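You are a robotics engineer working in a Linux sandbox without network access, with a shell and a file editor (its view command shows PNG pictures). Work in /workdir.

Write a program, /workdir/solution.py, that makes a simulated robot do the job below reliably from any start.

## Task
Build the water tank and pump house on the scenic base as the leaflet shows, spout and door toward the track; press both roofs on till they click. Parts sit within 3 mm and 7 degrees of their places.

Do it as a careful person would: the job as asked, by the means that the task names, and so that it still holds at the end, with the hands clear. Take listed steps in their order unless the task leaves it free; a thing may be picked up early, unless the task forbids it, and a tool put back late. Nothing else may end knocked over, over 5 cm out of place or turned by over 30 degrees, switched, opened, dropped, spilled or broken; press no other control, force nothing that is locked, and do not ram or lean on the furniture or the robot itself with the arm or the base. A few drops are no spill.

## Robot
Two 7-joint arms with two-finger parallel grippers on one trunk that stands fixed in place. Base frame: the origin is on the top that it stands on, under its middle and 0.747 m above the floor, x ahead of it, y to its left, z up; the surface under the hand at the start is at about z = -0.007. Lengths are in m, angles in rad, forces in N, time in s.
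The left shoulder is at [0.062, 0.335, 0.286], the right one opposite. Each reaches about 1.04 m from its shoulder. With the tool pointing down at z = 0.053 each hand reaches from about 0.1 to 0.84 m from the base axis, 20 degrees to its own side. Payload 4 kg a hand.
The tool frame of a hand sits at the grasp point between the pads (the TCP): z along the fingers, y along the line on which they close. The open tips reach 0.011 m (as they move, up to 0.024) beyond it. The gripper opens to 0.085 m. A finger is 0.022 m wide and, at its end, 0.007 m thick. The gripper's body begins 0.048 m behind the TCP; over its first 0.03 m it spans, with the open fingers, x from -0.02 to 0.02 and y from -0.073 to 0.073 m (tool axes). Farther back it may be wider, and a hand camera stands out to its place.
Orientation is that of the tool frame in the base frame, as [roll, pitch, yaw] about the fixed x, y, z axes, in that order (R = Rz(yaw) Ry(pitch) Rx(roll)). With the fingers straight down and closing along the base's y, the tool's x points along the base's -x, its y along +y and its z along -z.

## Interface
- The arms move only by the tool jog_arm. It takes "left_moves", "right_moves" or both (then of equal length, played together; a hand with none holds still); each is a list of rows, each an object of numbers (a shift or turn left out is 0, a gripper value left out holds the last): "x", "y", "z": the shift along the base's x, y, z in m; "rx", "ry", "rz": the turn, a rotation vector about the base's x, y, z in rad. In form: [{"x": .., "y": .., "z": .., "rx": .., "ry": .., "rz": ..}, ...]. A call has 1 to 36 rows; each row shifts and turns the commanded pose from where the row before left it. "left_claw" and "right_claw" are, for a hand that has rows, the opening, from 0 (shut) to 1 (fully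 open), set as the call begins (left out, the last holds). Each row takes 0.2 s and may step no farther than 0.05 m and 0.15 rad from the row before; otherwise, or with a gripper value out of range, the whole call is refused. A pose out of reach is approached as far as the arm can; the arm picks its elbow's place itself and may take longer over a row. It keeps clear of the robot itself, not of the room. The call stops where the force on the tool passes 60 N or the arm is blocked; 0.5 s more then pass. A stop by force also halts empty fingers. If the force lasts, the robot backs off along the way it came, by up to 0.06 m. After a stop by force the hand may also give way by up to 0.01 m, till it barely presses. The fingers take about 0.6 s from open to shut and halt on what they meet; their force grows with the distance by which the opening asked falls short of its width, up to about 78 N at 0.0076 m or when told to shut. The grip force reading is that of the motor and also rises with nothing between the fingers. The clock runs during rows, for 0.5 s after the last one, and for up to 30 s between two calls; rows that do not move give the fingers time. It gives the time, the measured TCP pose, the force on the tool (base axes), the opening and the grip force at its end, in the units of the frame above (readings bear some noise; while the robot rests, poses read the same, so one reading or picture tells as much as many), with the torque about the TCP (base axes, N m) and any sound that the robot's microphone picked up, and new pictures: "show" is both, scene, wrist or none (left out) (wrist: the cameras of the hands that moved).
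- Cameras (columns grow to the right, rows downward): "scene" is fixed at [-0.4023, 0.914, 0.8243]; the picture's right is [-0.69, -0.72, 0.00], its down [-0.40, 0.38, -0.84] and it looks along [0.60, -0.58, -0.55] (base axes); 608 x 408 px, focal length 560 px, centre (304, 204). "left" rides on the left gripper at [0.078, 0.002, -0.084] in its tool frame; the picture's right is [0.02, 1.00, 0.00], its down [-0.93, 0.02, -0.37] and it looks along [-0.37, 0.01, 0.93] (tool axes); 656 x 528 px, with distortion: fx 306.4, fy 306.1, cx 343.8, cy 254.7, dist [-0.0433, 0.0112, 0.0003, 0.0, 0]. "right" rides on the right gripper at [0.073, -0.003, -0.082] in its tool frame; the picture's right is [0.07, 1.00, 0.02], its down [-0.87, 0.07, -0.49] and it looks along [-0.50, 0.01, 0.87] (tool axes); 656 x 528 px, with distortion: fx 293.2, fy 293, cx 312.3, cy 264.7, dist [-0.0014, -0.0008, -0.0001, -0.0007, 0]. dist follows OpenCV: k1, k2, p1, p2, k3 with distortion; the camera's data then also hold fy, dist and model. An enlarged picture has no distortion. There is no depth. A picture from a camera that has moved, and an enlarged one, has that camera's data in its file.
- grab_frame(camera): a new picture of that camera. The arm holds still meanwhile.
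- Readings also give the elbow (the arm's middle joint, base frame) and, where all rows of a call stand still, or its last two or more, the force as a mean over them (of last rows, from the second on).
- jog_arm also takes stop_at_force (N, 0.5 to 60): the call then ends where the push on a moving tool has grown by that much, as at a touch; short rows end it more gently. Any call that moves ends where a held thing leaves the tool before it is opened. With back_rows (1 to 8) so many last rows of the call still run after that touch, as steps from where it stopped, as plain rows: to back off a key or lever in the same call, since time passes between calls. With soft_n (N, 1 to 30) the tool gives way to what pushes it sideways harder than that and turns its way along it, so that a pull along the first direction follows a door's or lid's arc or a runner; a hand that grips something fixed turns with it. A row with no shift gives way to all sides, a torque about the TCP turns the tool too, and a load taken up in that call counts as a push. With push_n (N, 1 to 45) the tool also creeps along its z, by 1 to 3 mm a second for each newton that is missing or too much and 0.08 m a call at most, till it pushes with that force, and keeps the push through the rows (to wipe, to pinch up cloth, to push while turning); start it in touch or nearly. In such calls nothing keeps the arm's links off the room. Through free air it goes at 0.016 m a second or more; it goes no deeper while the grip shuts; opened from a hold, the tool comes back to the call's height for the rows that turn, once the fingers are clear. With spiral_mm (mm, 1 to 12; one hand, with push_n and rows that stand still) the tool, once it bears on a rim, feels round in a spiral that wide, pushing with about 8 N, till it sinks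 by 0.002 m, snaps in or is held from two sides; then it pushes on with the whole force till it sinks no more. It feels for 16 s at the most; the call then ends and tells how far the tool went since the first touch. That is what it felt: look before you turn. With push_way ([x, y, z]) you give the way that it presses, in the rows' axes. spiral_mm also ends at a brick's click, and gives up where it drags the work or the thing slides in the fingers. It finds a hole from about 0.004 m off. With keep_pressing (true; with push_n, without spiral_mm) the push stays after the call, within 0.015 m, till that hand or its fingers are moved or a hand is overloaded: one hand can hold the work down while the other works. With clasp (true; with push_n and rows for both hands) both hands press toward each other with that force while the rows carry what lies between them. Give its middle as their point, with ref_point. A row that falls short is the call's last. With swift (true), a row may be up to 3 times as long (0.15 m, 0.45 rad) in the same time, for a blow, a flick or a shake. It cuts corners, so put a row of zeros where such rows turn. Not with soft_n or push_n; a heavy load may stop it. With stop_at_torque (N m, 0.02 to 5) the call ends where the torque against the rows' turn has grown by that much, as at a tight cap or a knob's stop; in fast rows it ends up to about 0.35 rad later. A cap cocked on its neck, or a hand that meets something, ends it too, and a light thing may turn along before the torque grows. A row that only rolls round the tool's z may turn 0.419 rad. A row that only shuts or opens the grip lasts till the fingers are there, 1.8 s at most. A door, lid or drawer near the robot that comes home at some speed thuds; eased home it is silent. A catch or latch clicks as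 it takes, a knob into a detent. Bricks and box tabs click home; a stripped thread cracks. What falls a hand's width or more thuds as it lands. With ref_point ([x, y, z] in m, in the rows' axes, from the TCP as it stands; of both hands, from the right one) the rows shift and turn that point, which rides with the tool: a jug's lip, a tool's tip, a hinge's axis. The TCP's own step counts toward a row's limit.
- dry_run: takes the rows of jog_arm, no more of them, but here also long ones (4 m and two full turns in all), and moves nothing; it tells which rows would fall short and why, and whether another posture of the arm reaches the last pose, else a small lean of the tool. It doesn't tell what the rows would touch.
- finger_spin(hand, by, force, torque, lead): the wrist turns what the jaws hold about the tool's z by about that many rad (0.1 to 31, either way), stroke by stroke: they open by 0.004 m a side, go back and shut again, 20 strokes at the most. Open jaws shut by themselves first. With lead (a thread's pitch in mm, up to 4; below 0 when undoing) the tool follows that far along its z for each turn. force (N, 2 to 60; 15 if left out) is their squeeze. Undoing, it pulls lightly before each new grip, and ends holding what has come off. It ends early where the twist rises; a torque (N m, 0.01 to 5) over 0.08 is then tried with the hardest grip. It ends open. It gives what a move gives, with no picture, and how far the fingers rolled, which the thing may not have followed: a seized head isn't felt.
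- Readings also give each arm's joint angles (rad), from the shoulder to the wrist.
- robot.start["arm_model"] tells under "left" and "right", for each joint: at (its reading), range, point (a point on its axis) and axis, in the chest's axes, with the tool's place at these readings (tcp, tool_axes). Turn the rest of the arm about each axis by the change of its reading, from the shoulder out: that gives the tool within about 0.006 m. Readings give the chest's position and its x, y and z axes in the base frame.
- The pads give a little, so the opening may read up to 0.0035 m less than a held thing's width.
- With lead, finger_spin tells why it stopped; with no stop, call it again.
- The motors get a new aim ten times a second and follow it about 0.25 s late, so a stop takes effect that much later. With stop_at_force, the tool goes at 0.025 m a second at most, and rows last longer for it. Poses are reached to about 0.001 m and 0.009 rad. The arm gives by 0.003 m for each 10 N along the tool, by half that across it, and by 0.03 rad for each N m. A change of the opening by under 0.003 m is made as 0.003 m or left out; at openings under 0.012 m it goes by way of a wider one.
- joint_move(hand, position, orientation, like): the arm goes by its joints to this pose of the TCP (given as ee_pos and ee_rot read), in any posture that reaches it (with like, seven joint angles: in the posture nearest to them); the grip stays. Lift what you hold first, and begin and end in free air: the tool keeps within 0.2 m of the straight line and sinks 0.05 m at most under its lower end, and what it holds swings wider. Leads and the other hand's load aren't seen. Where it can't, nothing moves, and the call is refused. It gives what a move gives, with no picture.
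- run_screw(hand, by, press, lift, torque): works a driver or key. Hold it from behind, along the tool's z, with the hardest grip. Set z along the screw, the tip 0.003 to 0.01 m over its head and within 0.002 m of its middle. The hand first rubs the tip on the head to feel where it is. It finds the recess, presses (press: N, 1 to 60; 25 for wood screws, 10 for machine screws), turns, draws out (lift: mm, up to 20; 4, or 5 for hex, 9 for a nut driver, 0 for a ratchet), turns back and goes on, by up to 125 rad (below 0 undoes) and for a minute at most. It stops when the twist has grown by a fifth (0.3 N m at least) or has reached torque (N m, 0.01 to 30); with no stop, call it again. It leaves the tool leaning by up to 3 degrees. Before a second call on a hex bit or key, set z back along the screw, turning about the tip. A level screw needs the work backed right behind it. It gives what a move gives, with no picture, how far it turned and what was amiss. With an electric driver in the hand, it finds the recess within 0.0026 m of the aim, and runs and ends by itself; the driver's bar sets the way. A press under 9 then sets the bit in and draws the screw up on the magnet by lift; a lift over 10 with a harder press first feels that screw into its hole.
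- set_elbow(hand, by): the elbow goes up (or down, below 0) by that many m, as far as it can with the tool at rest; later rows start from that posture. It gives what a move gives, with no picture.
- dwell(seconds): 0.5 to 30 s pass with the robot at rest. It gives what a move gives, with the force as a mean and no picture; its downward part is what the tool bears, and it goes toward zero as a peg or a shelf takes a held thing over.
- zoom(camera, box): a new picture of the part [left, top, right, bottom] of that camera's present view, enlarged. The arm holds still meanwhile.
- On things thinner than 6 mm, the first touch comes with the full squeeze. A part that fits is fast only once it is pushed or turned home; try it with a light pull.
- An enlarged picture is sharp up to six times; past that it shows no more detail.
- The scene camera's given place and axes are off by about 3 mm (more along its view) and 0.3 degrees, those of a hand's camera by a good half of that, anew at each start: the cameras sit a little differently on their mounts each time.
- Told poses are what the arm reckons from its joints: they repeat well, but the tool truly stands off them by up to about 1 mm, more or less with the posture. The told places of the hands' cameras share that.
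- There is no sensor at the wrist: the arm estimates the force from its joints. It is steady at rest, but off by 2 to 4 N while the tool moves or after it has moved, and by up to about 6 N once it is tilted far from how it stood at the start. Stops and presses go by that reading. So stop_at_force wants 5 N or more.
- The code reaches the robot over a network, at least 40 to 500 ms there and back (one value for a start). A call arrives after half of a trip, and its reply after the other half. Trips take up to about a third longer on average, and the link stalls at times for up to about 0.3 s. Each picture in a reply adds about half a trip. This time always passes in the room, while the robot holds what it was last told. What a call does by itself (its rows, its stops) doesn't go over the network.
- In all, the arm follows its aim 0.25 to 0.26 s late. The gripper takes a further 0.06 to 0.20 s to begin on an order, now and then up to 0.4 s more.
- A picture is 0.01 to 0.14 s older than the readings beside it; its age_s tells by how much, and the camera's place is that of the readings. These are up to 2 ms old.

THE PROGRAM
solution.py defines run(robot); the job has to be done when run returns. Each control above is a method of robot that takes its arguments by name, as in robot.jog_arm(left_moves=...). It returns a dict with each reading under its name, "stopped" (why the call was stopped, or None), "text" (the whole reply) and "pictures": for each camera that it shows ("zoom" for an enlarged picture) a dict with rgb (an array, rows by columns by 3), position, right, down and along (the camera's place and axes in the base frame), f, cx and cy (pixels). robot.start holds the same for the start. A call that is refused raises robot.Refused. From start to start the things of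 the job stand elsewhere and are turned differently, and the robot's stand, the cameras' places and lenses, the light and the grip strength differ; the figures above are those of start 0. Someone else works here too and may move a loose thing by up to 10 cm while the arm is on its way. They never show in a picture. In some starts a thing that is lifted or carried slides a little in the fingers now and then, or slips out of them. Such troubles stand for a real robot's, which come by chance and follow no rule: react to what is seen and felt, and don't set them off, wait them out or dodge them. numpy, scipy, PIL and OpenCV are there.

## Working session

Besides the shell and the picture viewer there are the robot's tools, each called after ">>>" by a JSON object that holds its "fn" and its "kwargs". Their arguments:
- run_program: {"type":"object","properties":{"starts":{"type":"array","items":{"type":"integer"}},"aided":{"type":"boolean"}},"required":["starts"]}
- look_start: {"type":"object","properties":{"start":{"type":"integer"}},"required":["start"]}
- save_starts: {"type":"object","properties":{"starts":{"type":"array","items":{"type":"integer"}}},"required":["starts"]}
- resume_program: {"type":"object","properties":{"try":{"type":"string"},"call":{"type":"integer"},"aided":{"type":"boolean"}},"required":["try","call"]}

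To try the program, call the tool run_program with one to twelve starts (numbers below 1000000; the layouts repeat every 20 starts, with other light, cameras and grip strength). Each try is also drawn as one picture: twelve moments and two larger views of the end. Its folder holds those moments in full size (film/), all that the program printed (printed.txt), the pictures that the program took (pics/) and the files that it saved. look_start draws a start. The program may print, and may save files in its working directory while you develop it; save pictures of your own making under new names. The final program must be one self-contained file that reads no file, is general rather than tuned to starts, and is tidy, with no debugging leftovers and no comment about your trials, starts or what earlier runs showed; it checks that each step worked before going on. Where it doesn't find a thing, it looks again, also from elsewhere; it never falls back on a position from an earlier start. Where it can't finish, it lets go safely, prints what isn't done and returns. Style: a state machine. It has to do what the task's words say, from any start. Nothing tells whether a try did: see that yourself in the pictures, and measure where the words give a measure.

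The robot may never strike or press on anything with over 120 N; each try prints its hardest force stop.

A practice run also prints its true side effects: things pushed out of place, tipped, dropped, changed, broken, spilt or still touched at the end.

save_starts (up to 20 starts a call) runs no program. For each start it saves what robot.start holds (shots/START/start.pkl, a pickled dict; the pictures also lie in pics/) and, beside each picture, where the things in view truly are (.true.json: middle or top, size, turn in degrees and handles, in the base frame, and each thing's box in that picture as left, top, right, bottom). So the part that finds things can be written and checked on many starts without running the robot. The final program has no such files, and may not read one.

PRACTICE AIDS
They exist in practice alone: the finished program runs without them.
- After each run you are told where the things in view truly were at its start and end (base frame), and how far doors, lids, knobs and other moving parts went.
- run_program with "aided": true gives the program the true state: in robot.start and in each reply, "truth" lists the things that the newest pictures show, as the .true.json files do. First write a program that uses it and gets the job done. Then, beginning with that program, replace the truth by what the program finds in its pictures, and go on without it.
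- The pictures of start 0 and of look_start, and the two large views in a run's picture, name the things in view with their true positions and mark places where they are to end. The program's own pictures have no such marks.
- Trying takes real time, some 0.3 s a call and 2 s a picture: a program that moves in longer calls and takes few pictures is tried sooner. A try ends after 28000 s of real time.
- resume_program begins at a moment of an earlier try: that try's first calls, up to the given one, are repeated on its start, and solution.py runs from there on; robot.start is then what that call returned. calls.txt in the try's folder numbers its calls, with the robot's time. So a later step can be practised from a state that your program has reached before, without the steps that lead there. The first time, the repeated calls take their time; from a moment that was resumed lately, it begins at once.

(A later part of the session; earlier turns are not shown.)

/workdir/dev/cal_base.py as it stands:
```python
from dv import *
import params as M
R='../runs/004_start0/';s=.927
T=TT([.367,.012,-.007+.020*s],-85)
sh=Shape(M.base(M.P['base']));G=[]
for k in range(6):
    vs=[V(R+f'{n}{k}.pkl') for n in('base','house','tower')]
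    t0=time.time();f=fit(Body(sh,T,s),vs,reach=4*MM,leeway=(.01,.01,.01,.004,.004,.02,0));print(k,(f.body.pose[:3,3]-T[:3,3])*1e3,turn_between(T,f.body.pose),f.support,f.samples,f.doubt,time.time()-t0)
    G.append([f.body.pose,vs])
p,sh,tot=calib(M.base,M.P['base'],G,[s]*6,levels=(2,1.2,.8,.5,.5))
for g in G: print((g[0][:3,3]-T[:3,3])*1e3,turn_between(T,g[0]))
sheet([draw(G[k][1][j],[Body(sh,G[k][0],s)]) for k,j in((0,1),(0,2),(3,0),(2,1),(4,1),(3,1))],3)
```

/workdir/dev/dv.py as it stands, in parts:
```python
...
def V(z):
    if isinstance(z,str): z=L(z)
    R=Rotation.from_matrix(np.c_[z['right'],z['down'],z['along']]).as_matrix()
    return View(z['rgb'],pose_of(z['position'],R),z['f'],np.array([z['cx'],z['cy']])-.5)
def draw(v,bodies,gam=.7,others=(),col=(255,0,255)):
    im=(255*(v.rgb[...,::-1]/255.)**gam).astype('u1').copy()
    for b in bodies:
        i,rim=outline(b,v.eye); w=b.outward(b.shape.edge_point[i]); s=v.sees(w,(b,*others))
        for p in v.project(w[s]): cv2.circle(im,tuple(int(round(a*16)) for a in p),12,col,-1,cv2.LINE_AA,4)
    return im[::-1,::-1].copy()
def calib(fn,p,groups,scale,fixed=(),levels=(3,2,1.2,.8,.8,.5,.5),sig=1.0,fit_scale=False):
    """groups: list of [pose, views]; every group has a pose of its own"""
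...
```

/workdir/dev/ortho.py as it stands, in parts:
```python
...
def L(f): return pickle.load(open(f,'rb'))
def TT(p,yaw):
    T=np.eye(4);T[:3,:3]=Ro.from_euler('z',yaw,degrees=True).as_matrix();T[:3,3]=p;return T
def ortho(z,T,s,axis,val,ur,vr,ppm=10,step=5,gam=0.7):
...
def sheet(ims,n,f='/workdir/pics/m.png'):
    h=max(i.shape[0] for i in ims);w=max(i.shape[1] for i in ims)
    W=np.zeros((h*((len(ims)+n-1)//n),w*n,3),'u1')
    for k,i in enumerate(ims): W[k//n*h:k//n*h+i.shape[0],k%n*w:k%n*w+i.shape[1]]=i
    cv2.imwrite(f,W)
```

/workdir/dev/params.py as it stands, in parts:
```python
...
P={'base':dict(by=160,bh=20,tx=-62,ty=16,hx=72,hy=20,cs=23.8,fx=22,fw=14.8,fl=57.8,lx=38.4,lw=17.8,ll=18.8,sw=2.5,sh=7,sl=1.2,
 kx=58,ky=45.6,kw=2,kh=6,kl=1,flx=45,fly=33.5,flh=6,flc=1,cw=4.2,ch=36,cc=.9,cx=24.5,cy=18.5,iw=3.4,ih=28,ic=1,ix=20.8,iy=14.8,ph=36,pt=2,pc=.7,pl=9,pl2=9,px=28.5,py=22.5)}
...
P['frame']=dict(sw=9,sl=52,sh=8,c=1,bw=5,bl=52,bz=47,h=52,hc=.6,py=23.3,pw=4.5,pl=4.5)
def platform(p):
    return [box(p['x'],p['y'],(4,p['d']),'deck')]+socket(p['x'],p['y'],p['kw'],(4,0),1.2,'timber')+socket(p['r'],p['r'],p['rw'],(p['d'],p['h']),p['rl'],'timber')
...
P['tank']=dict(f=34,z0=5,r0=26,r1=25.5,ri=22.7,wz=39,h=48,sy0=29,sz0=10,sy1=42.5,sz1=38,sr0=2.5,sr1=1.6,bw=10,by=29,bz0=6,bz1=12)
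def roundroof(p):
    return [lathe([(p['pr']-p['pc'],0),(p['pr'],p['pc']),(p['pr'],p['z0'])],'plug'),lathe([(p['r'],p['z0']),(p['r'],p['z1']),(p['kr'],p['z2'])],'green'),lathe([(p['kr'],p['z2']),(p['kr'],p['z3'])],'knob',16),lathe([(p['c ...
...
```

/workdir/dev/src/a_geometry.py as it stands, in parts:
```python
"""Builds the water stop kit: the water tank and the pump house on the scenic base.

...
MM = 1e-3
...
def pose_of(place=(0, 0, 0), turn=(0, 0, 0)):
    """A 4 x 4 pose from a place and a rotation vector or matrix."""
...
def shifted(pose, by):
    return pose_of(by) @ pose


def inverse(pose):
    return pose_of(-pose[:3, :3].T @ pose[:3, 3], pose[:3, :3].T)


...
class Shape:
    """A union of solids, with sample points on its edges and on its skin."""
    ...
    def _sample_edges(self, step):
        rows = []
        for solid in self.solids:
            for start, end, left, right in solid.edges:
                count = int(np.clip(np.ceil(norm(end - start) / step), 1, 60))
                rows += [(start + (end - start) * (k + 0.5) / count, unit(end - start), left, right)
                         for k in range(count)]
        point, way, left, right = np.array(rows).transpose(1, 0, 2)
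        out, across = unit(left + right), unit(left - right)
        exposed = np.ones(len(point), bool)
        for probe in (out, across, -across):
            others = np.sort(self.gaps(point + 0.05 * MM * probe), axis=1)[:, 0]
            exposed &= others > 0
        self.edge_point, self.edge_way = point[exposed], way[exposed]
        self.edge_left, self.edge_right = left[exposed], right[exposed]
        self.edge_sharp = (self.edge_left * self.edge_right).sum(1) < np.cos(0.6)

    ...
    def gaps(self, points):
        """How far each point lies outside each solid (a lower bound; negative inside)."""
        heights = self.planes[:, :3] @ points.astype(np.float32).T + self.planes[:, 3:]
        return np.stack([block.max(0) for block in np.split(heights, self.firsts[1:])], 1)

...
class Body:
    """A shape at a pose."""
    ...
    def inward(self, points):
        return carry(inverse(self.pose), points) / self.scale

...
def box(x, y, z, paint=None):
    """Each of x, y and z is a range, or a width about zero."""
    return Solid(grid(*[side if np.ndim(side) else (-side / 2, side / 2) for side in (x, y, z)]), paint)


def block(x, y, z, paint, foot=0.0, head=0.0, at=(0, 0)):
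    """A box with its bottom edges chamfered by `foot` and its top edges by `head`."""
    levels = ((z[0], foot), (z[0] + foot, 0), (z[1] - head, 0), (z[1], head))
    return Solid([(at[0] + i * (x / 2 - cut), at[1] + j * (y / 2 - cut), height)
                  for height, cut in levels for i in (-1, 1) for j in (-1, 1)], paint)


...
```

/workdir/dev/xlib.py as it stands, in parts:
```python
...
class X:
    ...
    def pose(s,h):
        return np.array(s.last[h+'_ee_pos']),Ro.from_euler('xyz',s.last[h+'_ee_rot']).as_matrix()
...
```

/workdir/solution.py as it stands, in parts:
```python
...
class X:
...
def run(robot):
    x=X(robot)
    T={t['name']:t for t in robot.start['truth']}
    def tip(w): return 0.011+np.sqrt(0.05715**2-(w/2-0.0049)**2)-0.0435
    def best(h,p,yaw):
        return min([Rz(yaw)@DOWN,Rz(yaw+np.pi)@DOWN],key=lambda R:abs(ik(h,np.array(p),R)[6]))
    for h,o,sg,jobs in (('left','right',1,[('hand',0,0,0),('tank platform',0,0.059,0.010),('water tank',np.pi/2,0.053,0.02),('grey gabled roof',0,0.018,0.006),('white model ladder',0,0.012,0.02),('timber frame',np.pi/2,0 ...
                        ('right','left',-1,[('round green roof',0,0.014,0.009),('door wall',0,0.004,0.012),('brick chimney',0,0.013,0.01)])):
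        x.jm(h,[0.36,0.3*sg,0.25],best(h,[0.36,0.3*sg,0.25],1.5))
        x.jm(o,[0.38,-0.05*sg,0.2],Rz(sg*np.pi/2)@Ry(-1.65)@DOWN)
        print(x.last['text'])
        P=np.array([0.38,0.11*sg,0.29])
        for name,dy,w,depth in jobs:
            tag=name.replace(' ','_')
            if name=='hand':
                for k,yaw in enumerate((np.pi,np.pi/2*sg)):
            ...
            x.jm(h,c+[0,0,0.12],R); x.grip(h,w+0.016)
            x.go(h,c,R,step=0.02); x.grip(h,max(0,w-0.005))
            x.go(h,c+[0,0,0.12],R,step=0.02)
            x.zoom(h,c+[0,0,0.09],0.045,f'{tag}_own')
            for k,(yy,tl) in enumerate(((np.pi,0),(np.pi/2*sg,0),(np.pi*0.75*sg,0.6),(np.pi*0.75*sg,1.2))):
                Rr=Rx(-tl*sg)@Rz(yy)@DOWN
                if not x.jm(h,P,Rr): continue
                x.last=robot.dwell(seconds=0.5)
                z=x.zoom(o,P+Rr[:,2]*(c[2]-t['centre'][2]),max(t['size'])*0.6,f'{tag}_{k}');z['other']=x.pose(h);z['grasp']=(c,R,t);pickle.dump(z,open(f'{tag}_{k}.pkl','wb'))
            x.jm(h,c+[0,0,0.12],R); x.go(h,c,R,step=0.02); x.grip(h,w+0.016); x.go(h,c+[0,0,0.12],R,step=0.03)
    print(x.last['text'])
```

View /workdir/pics/m.png

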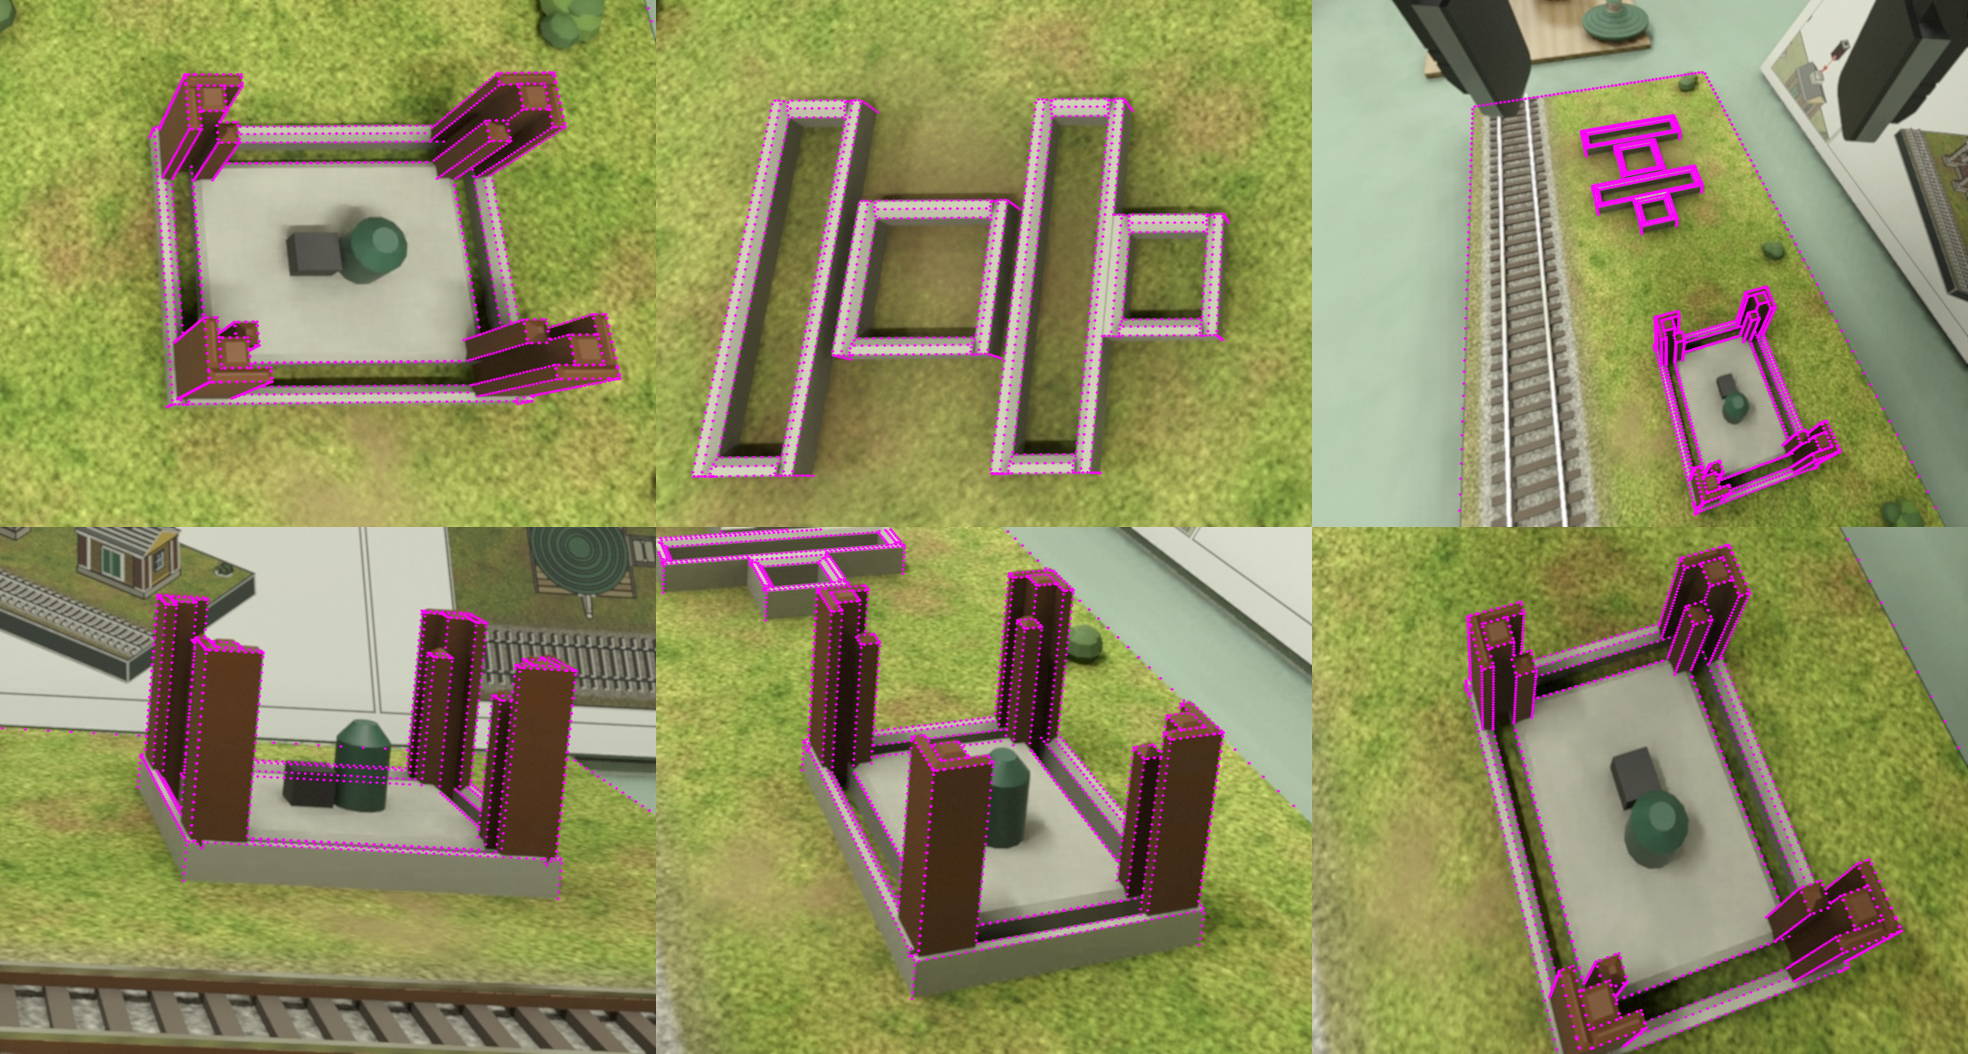

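```bash
cd /workdir/dev; python3 - <<'E'
import re
s=open('src/a_geometry.py').read()
s=s.replace('''        exposed = np.ones(len(point), bool)
        for probe in (out, across, -across):
            others = np.sort(self.gaps(point + 0.05 * MM * probe), axis=1)[:, 0]
            exposed &= others > 0
''','''        inside = np.array([self.gaps(point + 0.05 * MM * probe) < 0 for probe in (out, across, -across)])
        same_paint = np.array(paints)[:, None] == np.array([s.paint for s in self.solids])
        exposed = ~(inside & same_paint).any((0, 2)) & ~inside.any(2).all(0)
''').replace('''        rows = []
        for solid in self.solids:
            for start''','''        rows, paints = [], []
        for solid in self.solids:
            for start''').replace('''                         for k in range(count)]
''','''                         for k in range(count)]
                paints += [solid.paint] * count
''')
open('src/a_geometry.py','w').write(s)
s=open('params.py').read()
s+='''
P['base'].update(bh=18,ty=14,sh=8,kh=7,kw=2.5,kl=1.2,kx=57.8,ky=45.8,flx=45.2,fly=33.2,flh=7,flc=1.2,cw=4,ch=38,cc=1.2,cx=24.4,cy=18.4,iw=3.2,ih=31,ic=1.2,ix=21,iy=15,ph=37,pt=1.8,pc=.7,pl=8.6,pl2=8.6,px=28.2,py=22.2,lx=38.3)
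'''
open('params.py','w').write(s)
E
sed -i 's/-.007+.020\*s\],-85)/-.007+.018*s],-85.5)/' cal_base.py; python3 cal_base.py | tail -7
cat > cal_parts.py <<'E'
from dv import *
import params as M, json
def pads(T,w):
    tip=11+np.sqrt(57.15**2-(w/2-4.9)**2)-43.2
    return Body(Shape([box(26,(j*(w/2-.5),j*(w/2+16)),(-60,tip+2)) for j in(-1,1)]+[box(50,140,(-100,-45))],.01,.01),T)
R0='../runs/004_start0/';R6='../runs/005_start6/'
def truth(s):
    d={}
    for t in json.load(open(f'../shots/{s}/pics/000_scene.true.json'))['things']: d.setdefault(t['name'],t)
    return d
T0,T6=truth(0),truth(6)
def tp(t,sh,s):
    T=TT([0,0,0],t['yaw']);T[:3,3]=t['centre']-T[:3,:3]@sh.middle*s;return T
ims=[];out={}
for key,name,tag,w in (('casing','red pipe casing','l0',18),('frame','timber frame','l1',5),('platform','tank platform','l3',59),('tank','water tank','l4',53),('ladder','white model ladder','l5',13),('roundroof','round green roof','l6',14),('wall','door wall','r0',4),('endwall','end wall','r2',0),('chimney','brick chimney','r4',13),('gable','grey gabled roof','r5',17)):
    if len(sys.argv)>1 and key not in sys.argv: continue
    fn=getattr(M,key);sh=Shape(fn(M.P[key]));G=[];S=[]
    for k in(0,1,3,6):
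        G.append([tp(T0[name],sh,.927),[V(R0+f'{tag}_{k}.pkl')]]);S.append(.927)
    for k in range(4):
        try:z=L(R6+name.replace(' ','_')+f'_{k}.pkl')
        except: continue
        H=pose_of(*z['other']);c,R,t=z['grasp'];v=V(z);v.screens=[pads(H,w)]
        G.append([H@inverse(pose_of(c,R))@tp(t,sh,1.018),[v]]);S.append(1.018)
    sup=[]
    for g,s in zip(G,S):
        v=g[1][0];best=None
        for dx in(-3,0,3):
            for dy in(-3,0,3):
                f=fit(Body(sh,shifted(g[0],v.pose[:3,:2]@[dx*MM,dy*MM]),s),g[1],reach=2.5*MM,leeway=(.002,.002,.002,.004,.004,.02,0))
                if best is None or f.support>best.support:best=f
        for b in v.screens:b.pose=shifted(b.pose,best.body.pose[:3,3]-g[0][:3,3])
        g[0]=best.body.pose;sup.append(best.support)
    print(key,np.array(sup))
    p,sh,tot=calib(fn,M.P[key],G,S,levels=(2,1.5,1.2,.8,.5,.5),fixed=('h',))
    for k in ((1,3,4,6) if len(G)>4 else (0,3)): ims.append(cv2.resize(draw(G[k][1][0],[Body(sh,G[k][0],S[k])],.6),None,fx=.75,fy=.75,interpolation=cv2.INTER_AREA))
sheet(ims[:20],4);len(ims)>20 and sheet(ims[20:],4,'../pics/m2.png')
E
python3 cal_parts.py
```

```text
by=160.10(0.09) bh=19.41(0.11) tx=-62.38(0.07) ty=14.37(0.04) hx=72.46(0.06) hy=20.40(0.04) cs=23.93(0.03) fx=22.13(0.01) fw=14.77(0.02) fl=58.07(0.04) lx=38.42(0.03) lw=17.81(0.04) ll=18.88(0.03) sw=2.59(0.01) sh=7.03(0.02) sl=1.24(0.01) kx=58.06(0.04) ky=45.98(0.03) kw=2.55(0.02) kh=6.05(0.03) kl=1.23(0.02) flx=45.58(0.05) fly=33.43(0.04) flh=4.79(0.04) flc=-0.04(0.02) cw=4.12(0.06) ch=36.17(0.04) cc=0.72(0.04) cx=24.57(0.03) cy=18.51(0.03) iw=3.26(0.02) ih=30.15(0.08) ic=1.24(0.07) ix=21.17(0.02) iy=15.12(0.02) ph=36.27(0.03) pt=1.85(0.02) pc=0.93(0.02) pl=8.62(0.02) pl2=8.62(0.02) px=28.37(0.02) py=22.32(0.02)
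[ 0.853  1.3   -0.158] [-0.003 -0.003 -0.001]
[1.813 1.495 0.591] [-0.    -0.002 -0.001]
[2.387 1.546 1.552] [ 0.001 -0.004 -0.001]
[-1.094  1.068 -0.102] [ 0.001 -0.002 -0.001]
[-1.17   2.261  0.678] [ 0.001  0.002 -0.001]
[ 1.646  0.87  -0.736] [-0.002 -0.001 -0.001]
casing [0.952 0.943 0.944 0.935 0.809 0.808 0.764 0.759]
w=18.26(0.06) c=0.05(0.03)
frame [0.665 0.66  0.675 0.714 0.624 0.803 0.638 0.682]
sw=9.03(0.03) sl=51.93(0.11) sh=8.40(0.05) c=0.02(0.02) bw=5.06(0.03) bl=52.04(0.12) bz=46.00(0.07) hc=0.81(0.02) py=23.61(0.05) pw=4.69(0.04) pl=4.37(0.03)
platform [0.599 0.553 0.634 0.633 0.576 0.528 0.611 0.573]
x=55.00(0.18) y=57.82(0.19) d=8.24(0.03) kw=1.46(0.02) r=37.38(0.13) rw=2.19(0.02) rl=2.18(0.02)
tank [0.485 0.509 0.498 0.499 0.526 0.542 0.578 0.614]
f=32.43(0.07) z0=4.61(0.04) r0=26.28(0.05) r1=26.42(0.07) ri=22.43(0.06) wz=39.00(1.00) sy0=28.63(0.10) sz0=8.33(0.12) sy1=41.96(0.12) sz1=37.16(0.15) sr0=2.89(0.05) sr1=1.52(0.05) bw=10.06(0.11) by=29.21(0.08) bz0=5.27(0.12) bz1=11.31(0.14)
ladder [0.586 0.556 0.551 0.561 0.788 0.617 0.638 0.655]
fx=11.77(0.10) fy=12.62(0.10) fh=8.82(0.11) rx=2.57(0.07) w=12.51(0.07) rw=1.31(0.03)
roundroof [0.778 0.759 0.774 0.778 0.774 0.731 0.651 0.691]
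pr=22.57(0.11) pc=1.51(0.02) z0=5.95(0.04) r=28.36(0.14) z1=8.55(0.06) kr=6.37(0.06) z2=18.08(0.14) z3=26.48(0.14) cr=7.00(0.04)
wall [0.807 0.853 0.842 0.837 0.907 0.848 0.852 0.793]
l=44.05(0.12) t=3.09(0.02) c=0.63(0.02)
endwall [0.805 0.874 0.849 0.857]
l=31.86(0.19) t=3.07(0.04) c=0.95(0.19)
chimney [0.79  0.781 0.752 0.712 0.822 0.765 0.757 0.709]
w=11.95(0.05) z=20.96(0.06) cw=13.07(0.07) fw=6.81(0.08)
gable [0.643 0.611 0.628 0.615 0.642 0.635 0.648 0.679]
px=45.81(0.10) py=33.26(0.08) z0=4.34(0.04) pc=0.04(0.03) gx=58.72(0.13) gy=47.27(0.10) rz=19.27(0.06) t=-0.07(0.03) x=60.81(0.13) y=51.19(0.10) ez=5.19(0.04) s=17.50(0.05) sw=2.12(0.03) sl=2.12(0.05) fz=19.70(1.00)
```

View /workdir/pics/m.png

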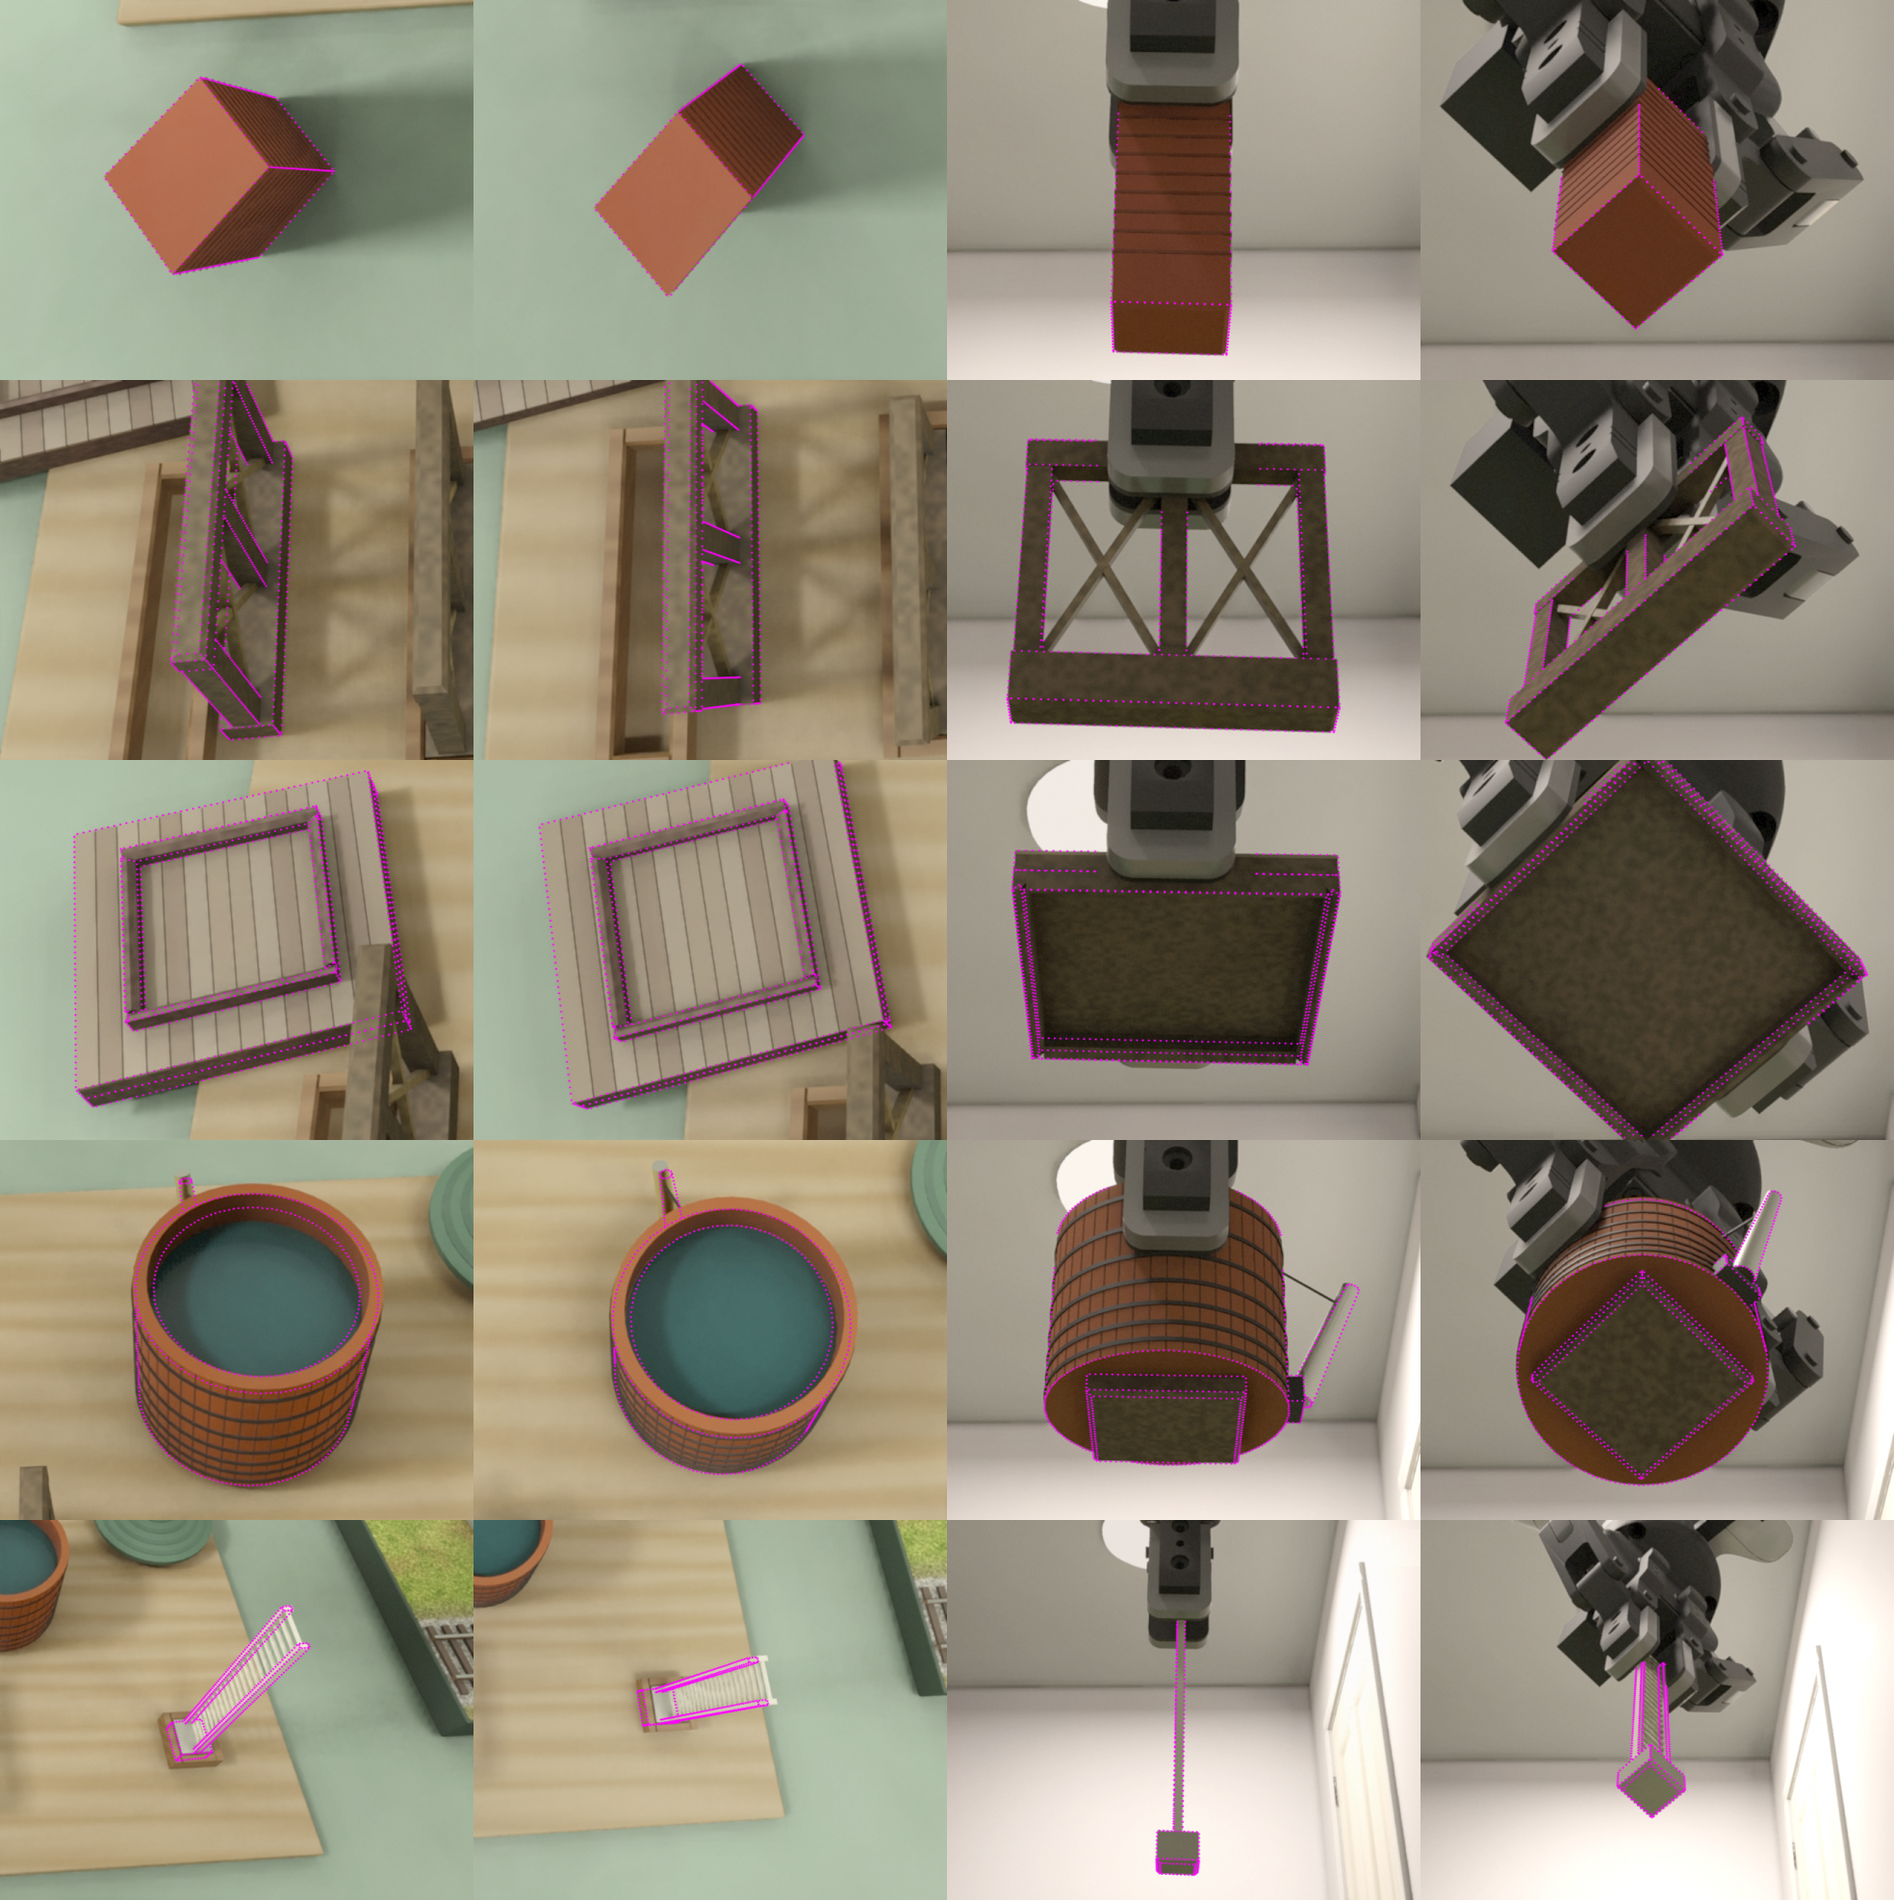

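View /workdir/pics/m2.png

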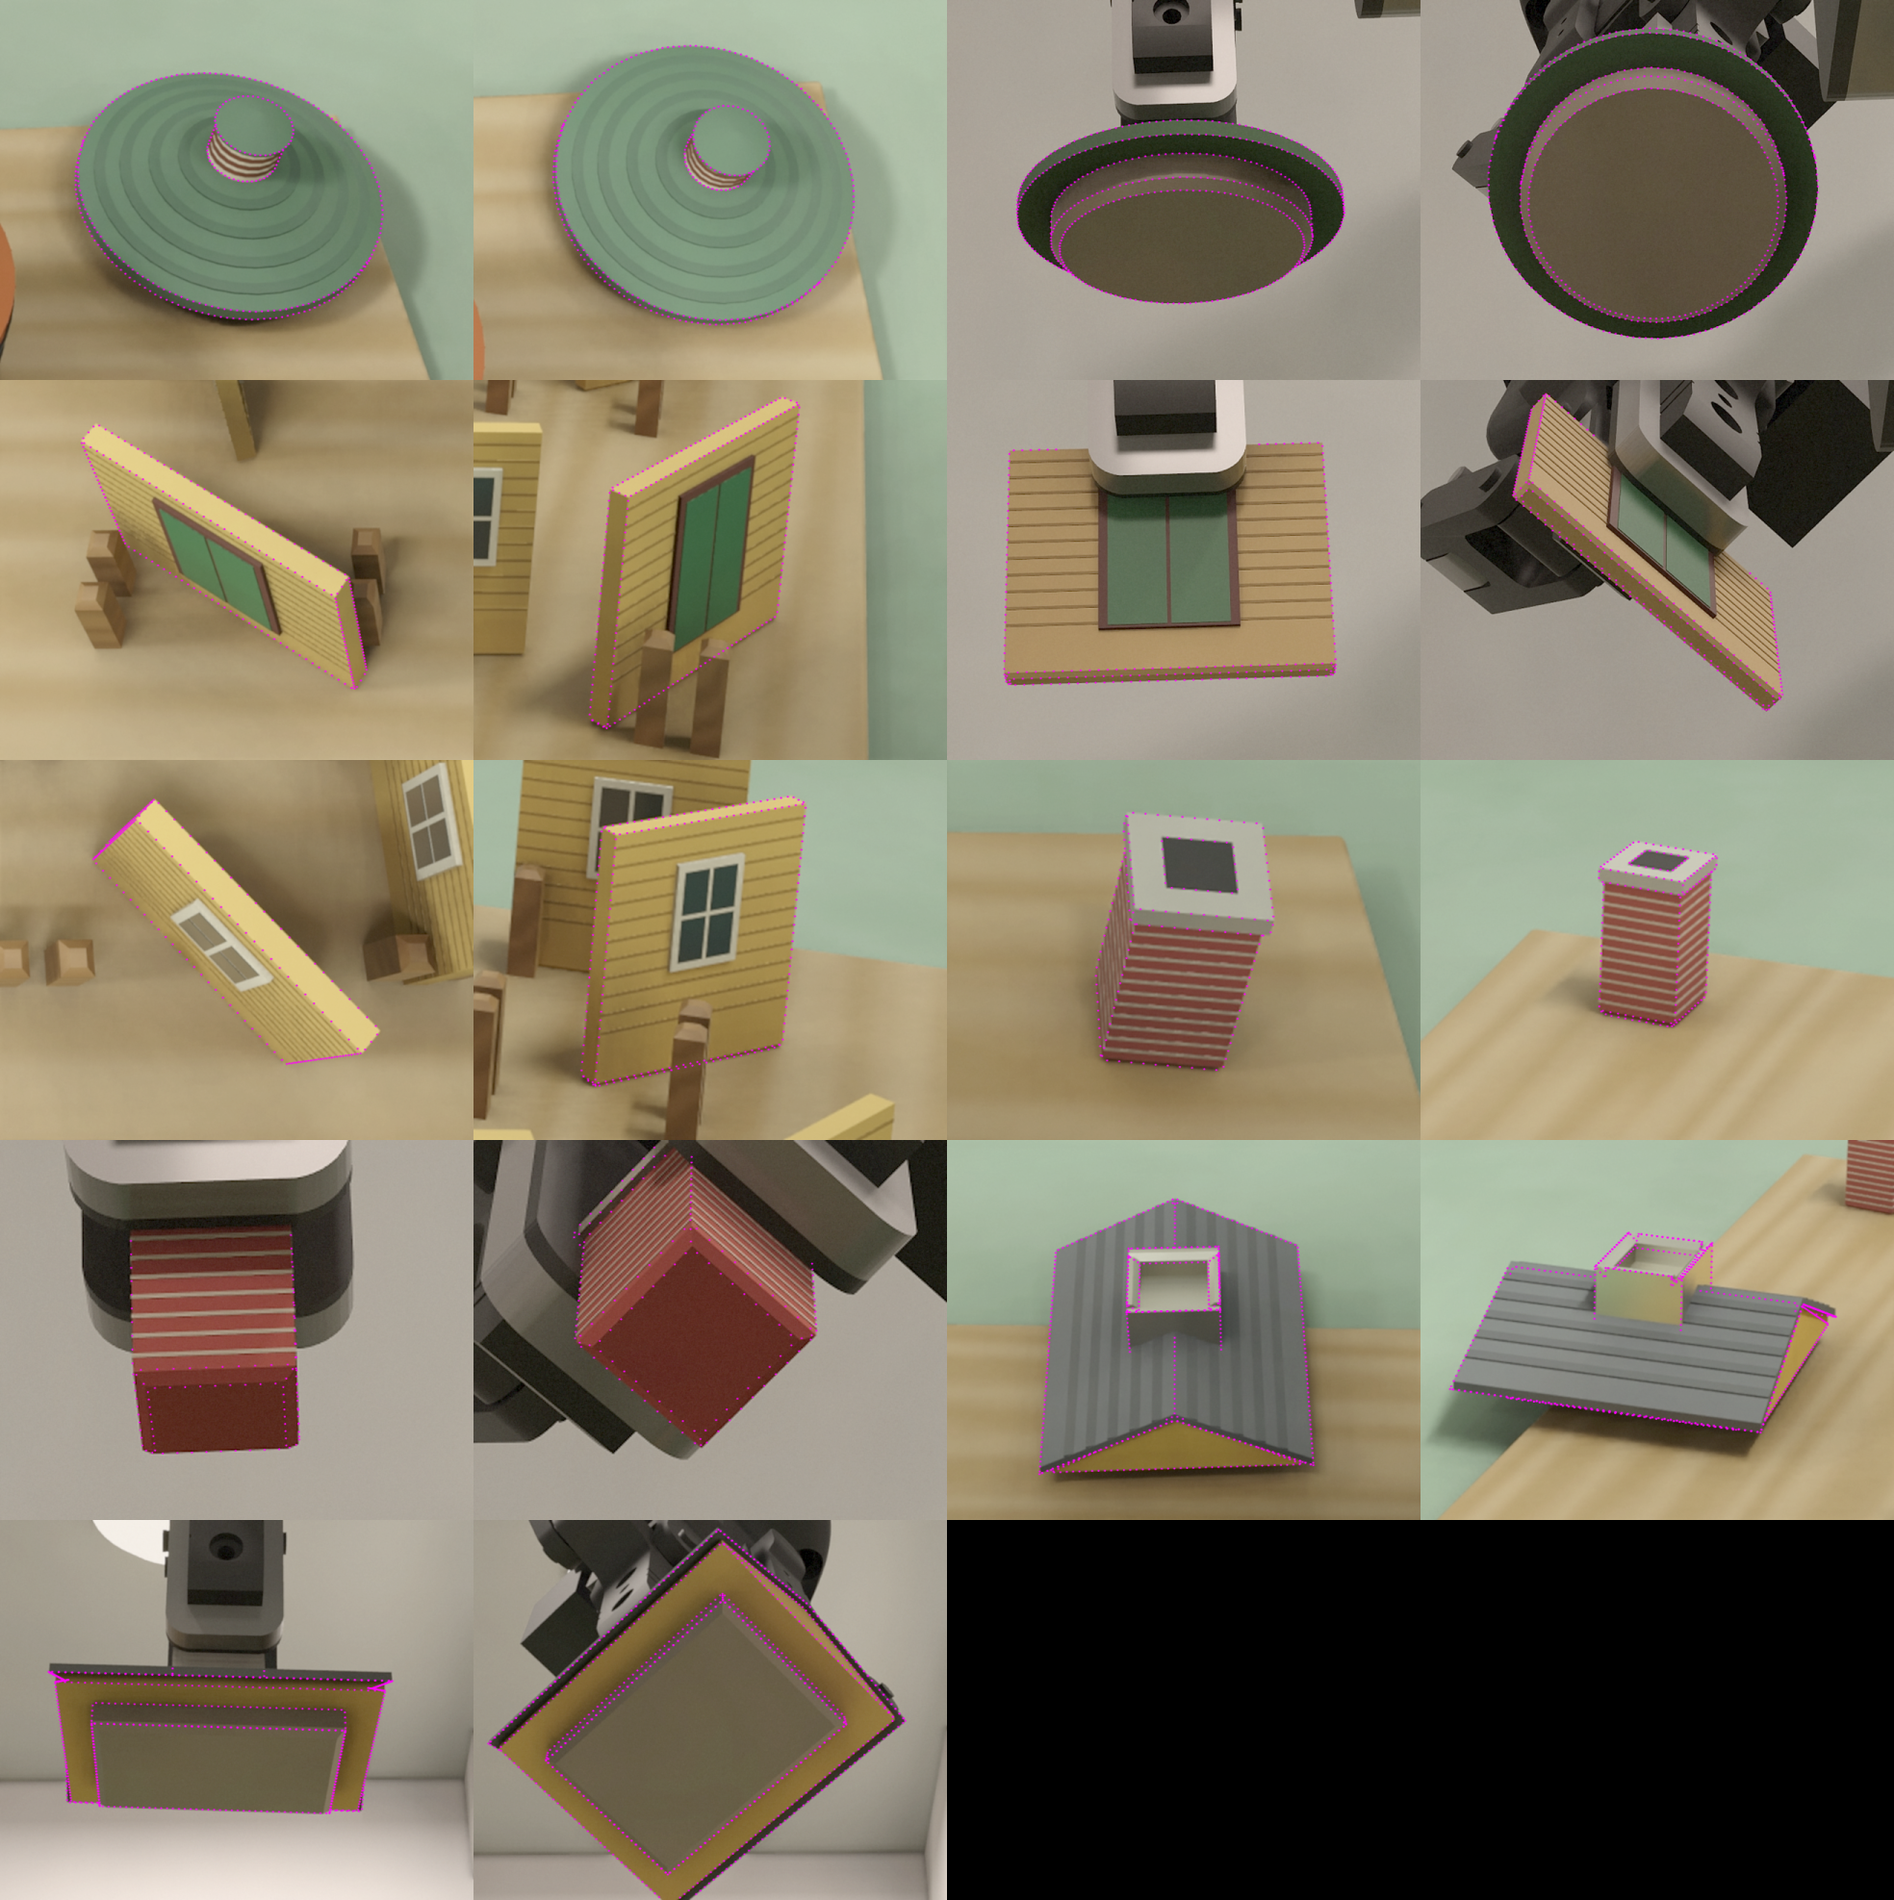

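```bash
cd /workdir/dev; python3 - <<'E'
import json,numpy as np
from scipy.optimize import linprog
D={}
for s in range(20):
    for c in('scene','left','right'):
        for t in json.load(open(f'../shots/{s}/pics/000_{c}.true.json'))['things']:
            if 'leaf' in t['name']: continue
            for k in range(3): D[(s,t['name'],k)]=t['size'][k]*1e3
keys=sorted({k[1:] for k in D});A=[];b=[]
for (s,n,k),v in D.items():
    r=np.zeros(20+len(keys));r[s]=1;r[20+keys.index((n,k))]=1
    A+=[r,-r];b+=[np.log(v+.52),-np.log(v-.52)]
bounds=[(None,None)]*len(r);bounds[20+keys.index(('scenic base',0))]=(np.log(280),np.log(280))
def rng(i):
    c=np.zeros(len(r));c[i]=1
    return np.exp(linprog(c,A,b,bounds=bounds).fun),np.exp(-linprog(-c,A,b,bounds=bounds).fun)
S=[float(np.mean(rng(i)).round(4)) for i in range(20)];print(S);json.dump(S,open('scales.json','w'))
for i,k in enumerate(keys):
    if k[1]==0: print(); print(k[0],end=' ')
    print('%.2f-%.2f'%rng(20+i),end='  ')
E
python3 - <<'E'
from dv import *
import params as M, json
R0='../runs/004_start0/'
ims=[]
for f,c,yaw,l in (('r0_6',[.285,-.224],-115,44),('r1_6',[.326,-.211],23,44),('r2_6',[.306,-.316],48,32)):
    sh=Shape([block(l,3,(0,35.6),'y',foot=.8)]);z=L(R0+f+'.pkl')
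    r=fit(Body(sh,TT([*c,-.0016],yaw),.927),[V(z)],reach=4*MM,leeway=(.002,.002,.002,.004,.004,.02,0))
    ims.append(ortho(z,r.body.pose,.927,'y',2*np.sign(r.body.inward(z['position'])[1]),(-24,24),(-2,38),13,2))
sheet(ims,3)
E
```

```text
[0.9278, 0.9783, 1.0214, 1.0074, 1.0321, 1.0179, 1.0183, 1.0179, 0.9962, 0.9643, 0.925, 1.0606, 0.9962, 0.9686, 0.9423, 0.9468, 0.9282, 0.9359, 1.0214, 0.9249]

brick chimney 13.16-13.26  13.16-13.26  22.91-23.06  
door wall 43.81-44.12  4.33-4.43  35.56-35.71  
end wall 31.85-32.27  4.33-4.43  35.56-35.71  
grey gabled roof 57.96-58.36  48.96-49.12  25.61-25.94  
pump house parts board 199.10-200.18  175.51-176.63  21.74-22.03  
red pipe casing 17.87-18.11  17.87-18.11  51.29-51.48  
round green roof 56.68-57.16  56.68-57.16  29.89-30.17  
scenic base 280.00-280.00  159.74-160.25  55.62-56.19  
tank platform 54.91-55.20  57.96-58.36  12.37-12.43  
timber frame 8.94-9.05  51.72-52.22  51.72-52.22  
two-window wall 43.81-44.12  4.33-4.43  35.56-35.71  
water tank 51.72-52.22  69.63-70.11  47.93-48.04  
water tank parts board 235.83-236.47  175.90-176.45  14.93-15.09  
white model ladder 11.88-12.15  12.92-13.12  99.70-100.06  Traceback (most recent call last):
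  File "<stdin>", line 8, in <module>
NameError: name 'ortho' is not defined
```

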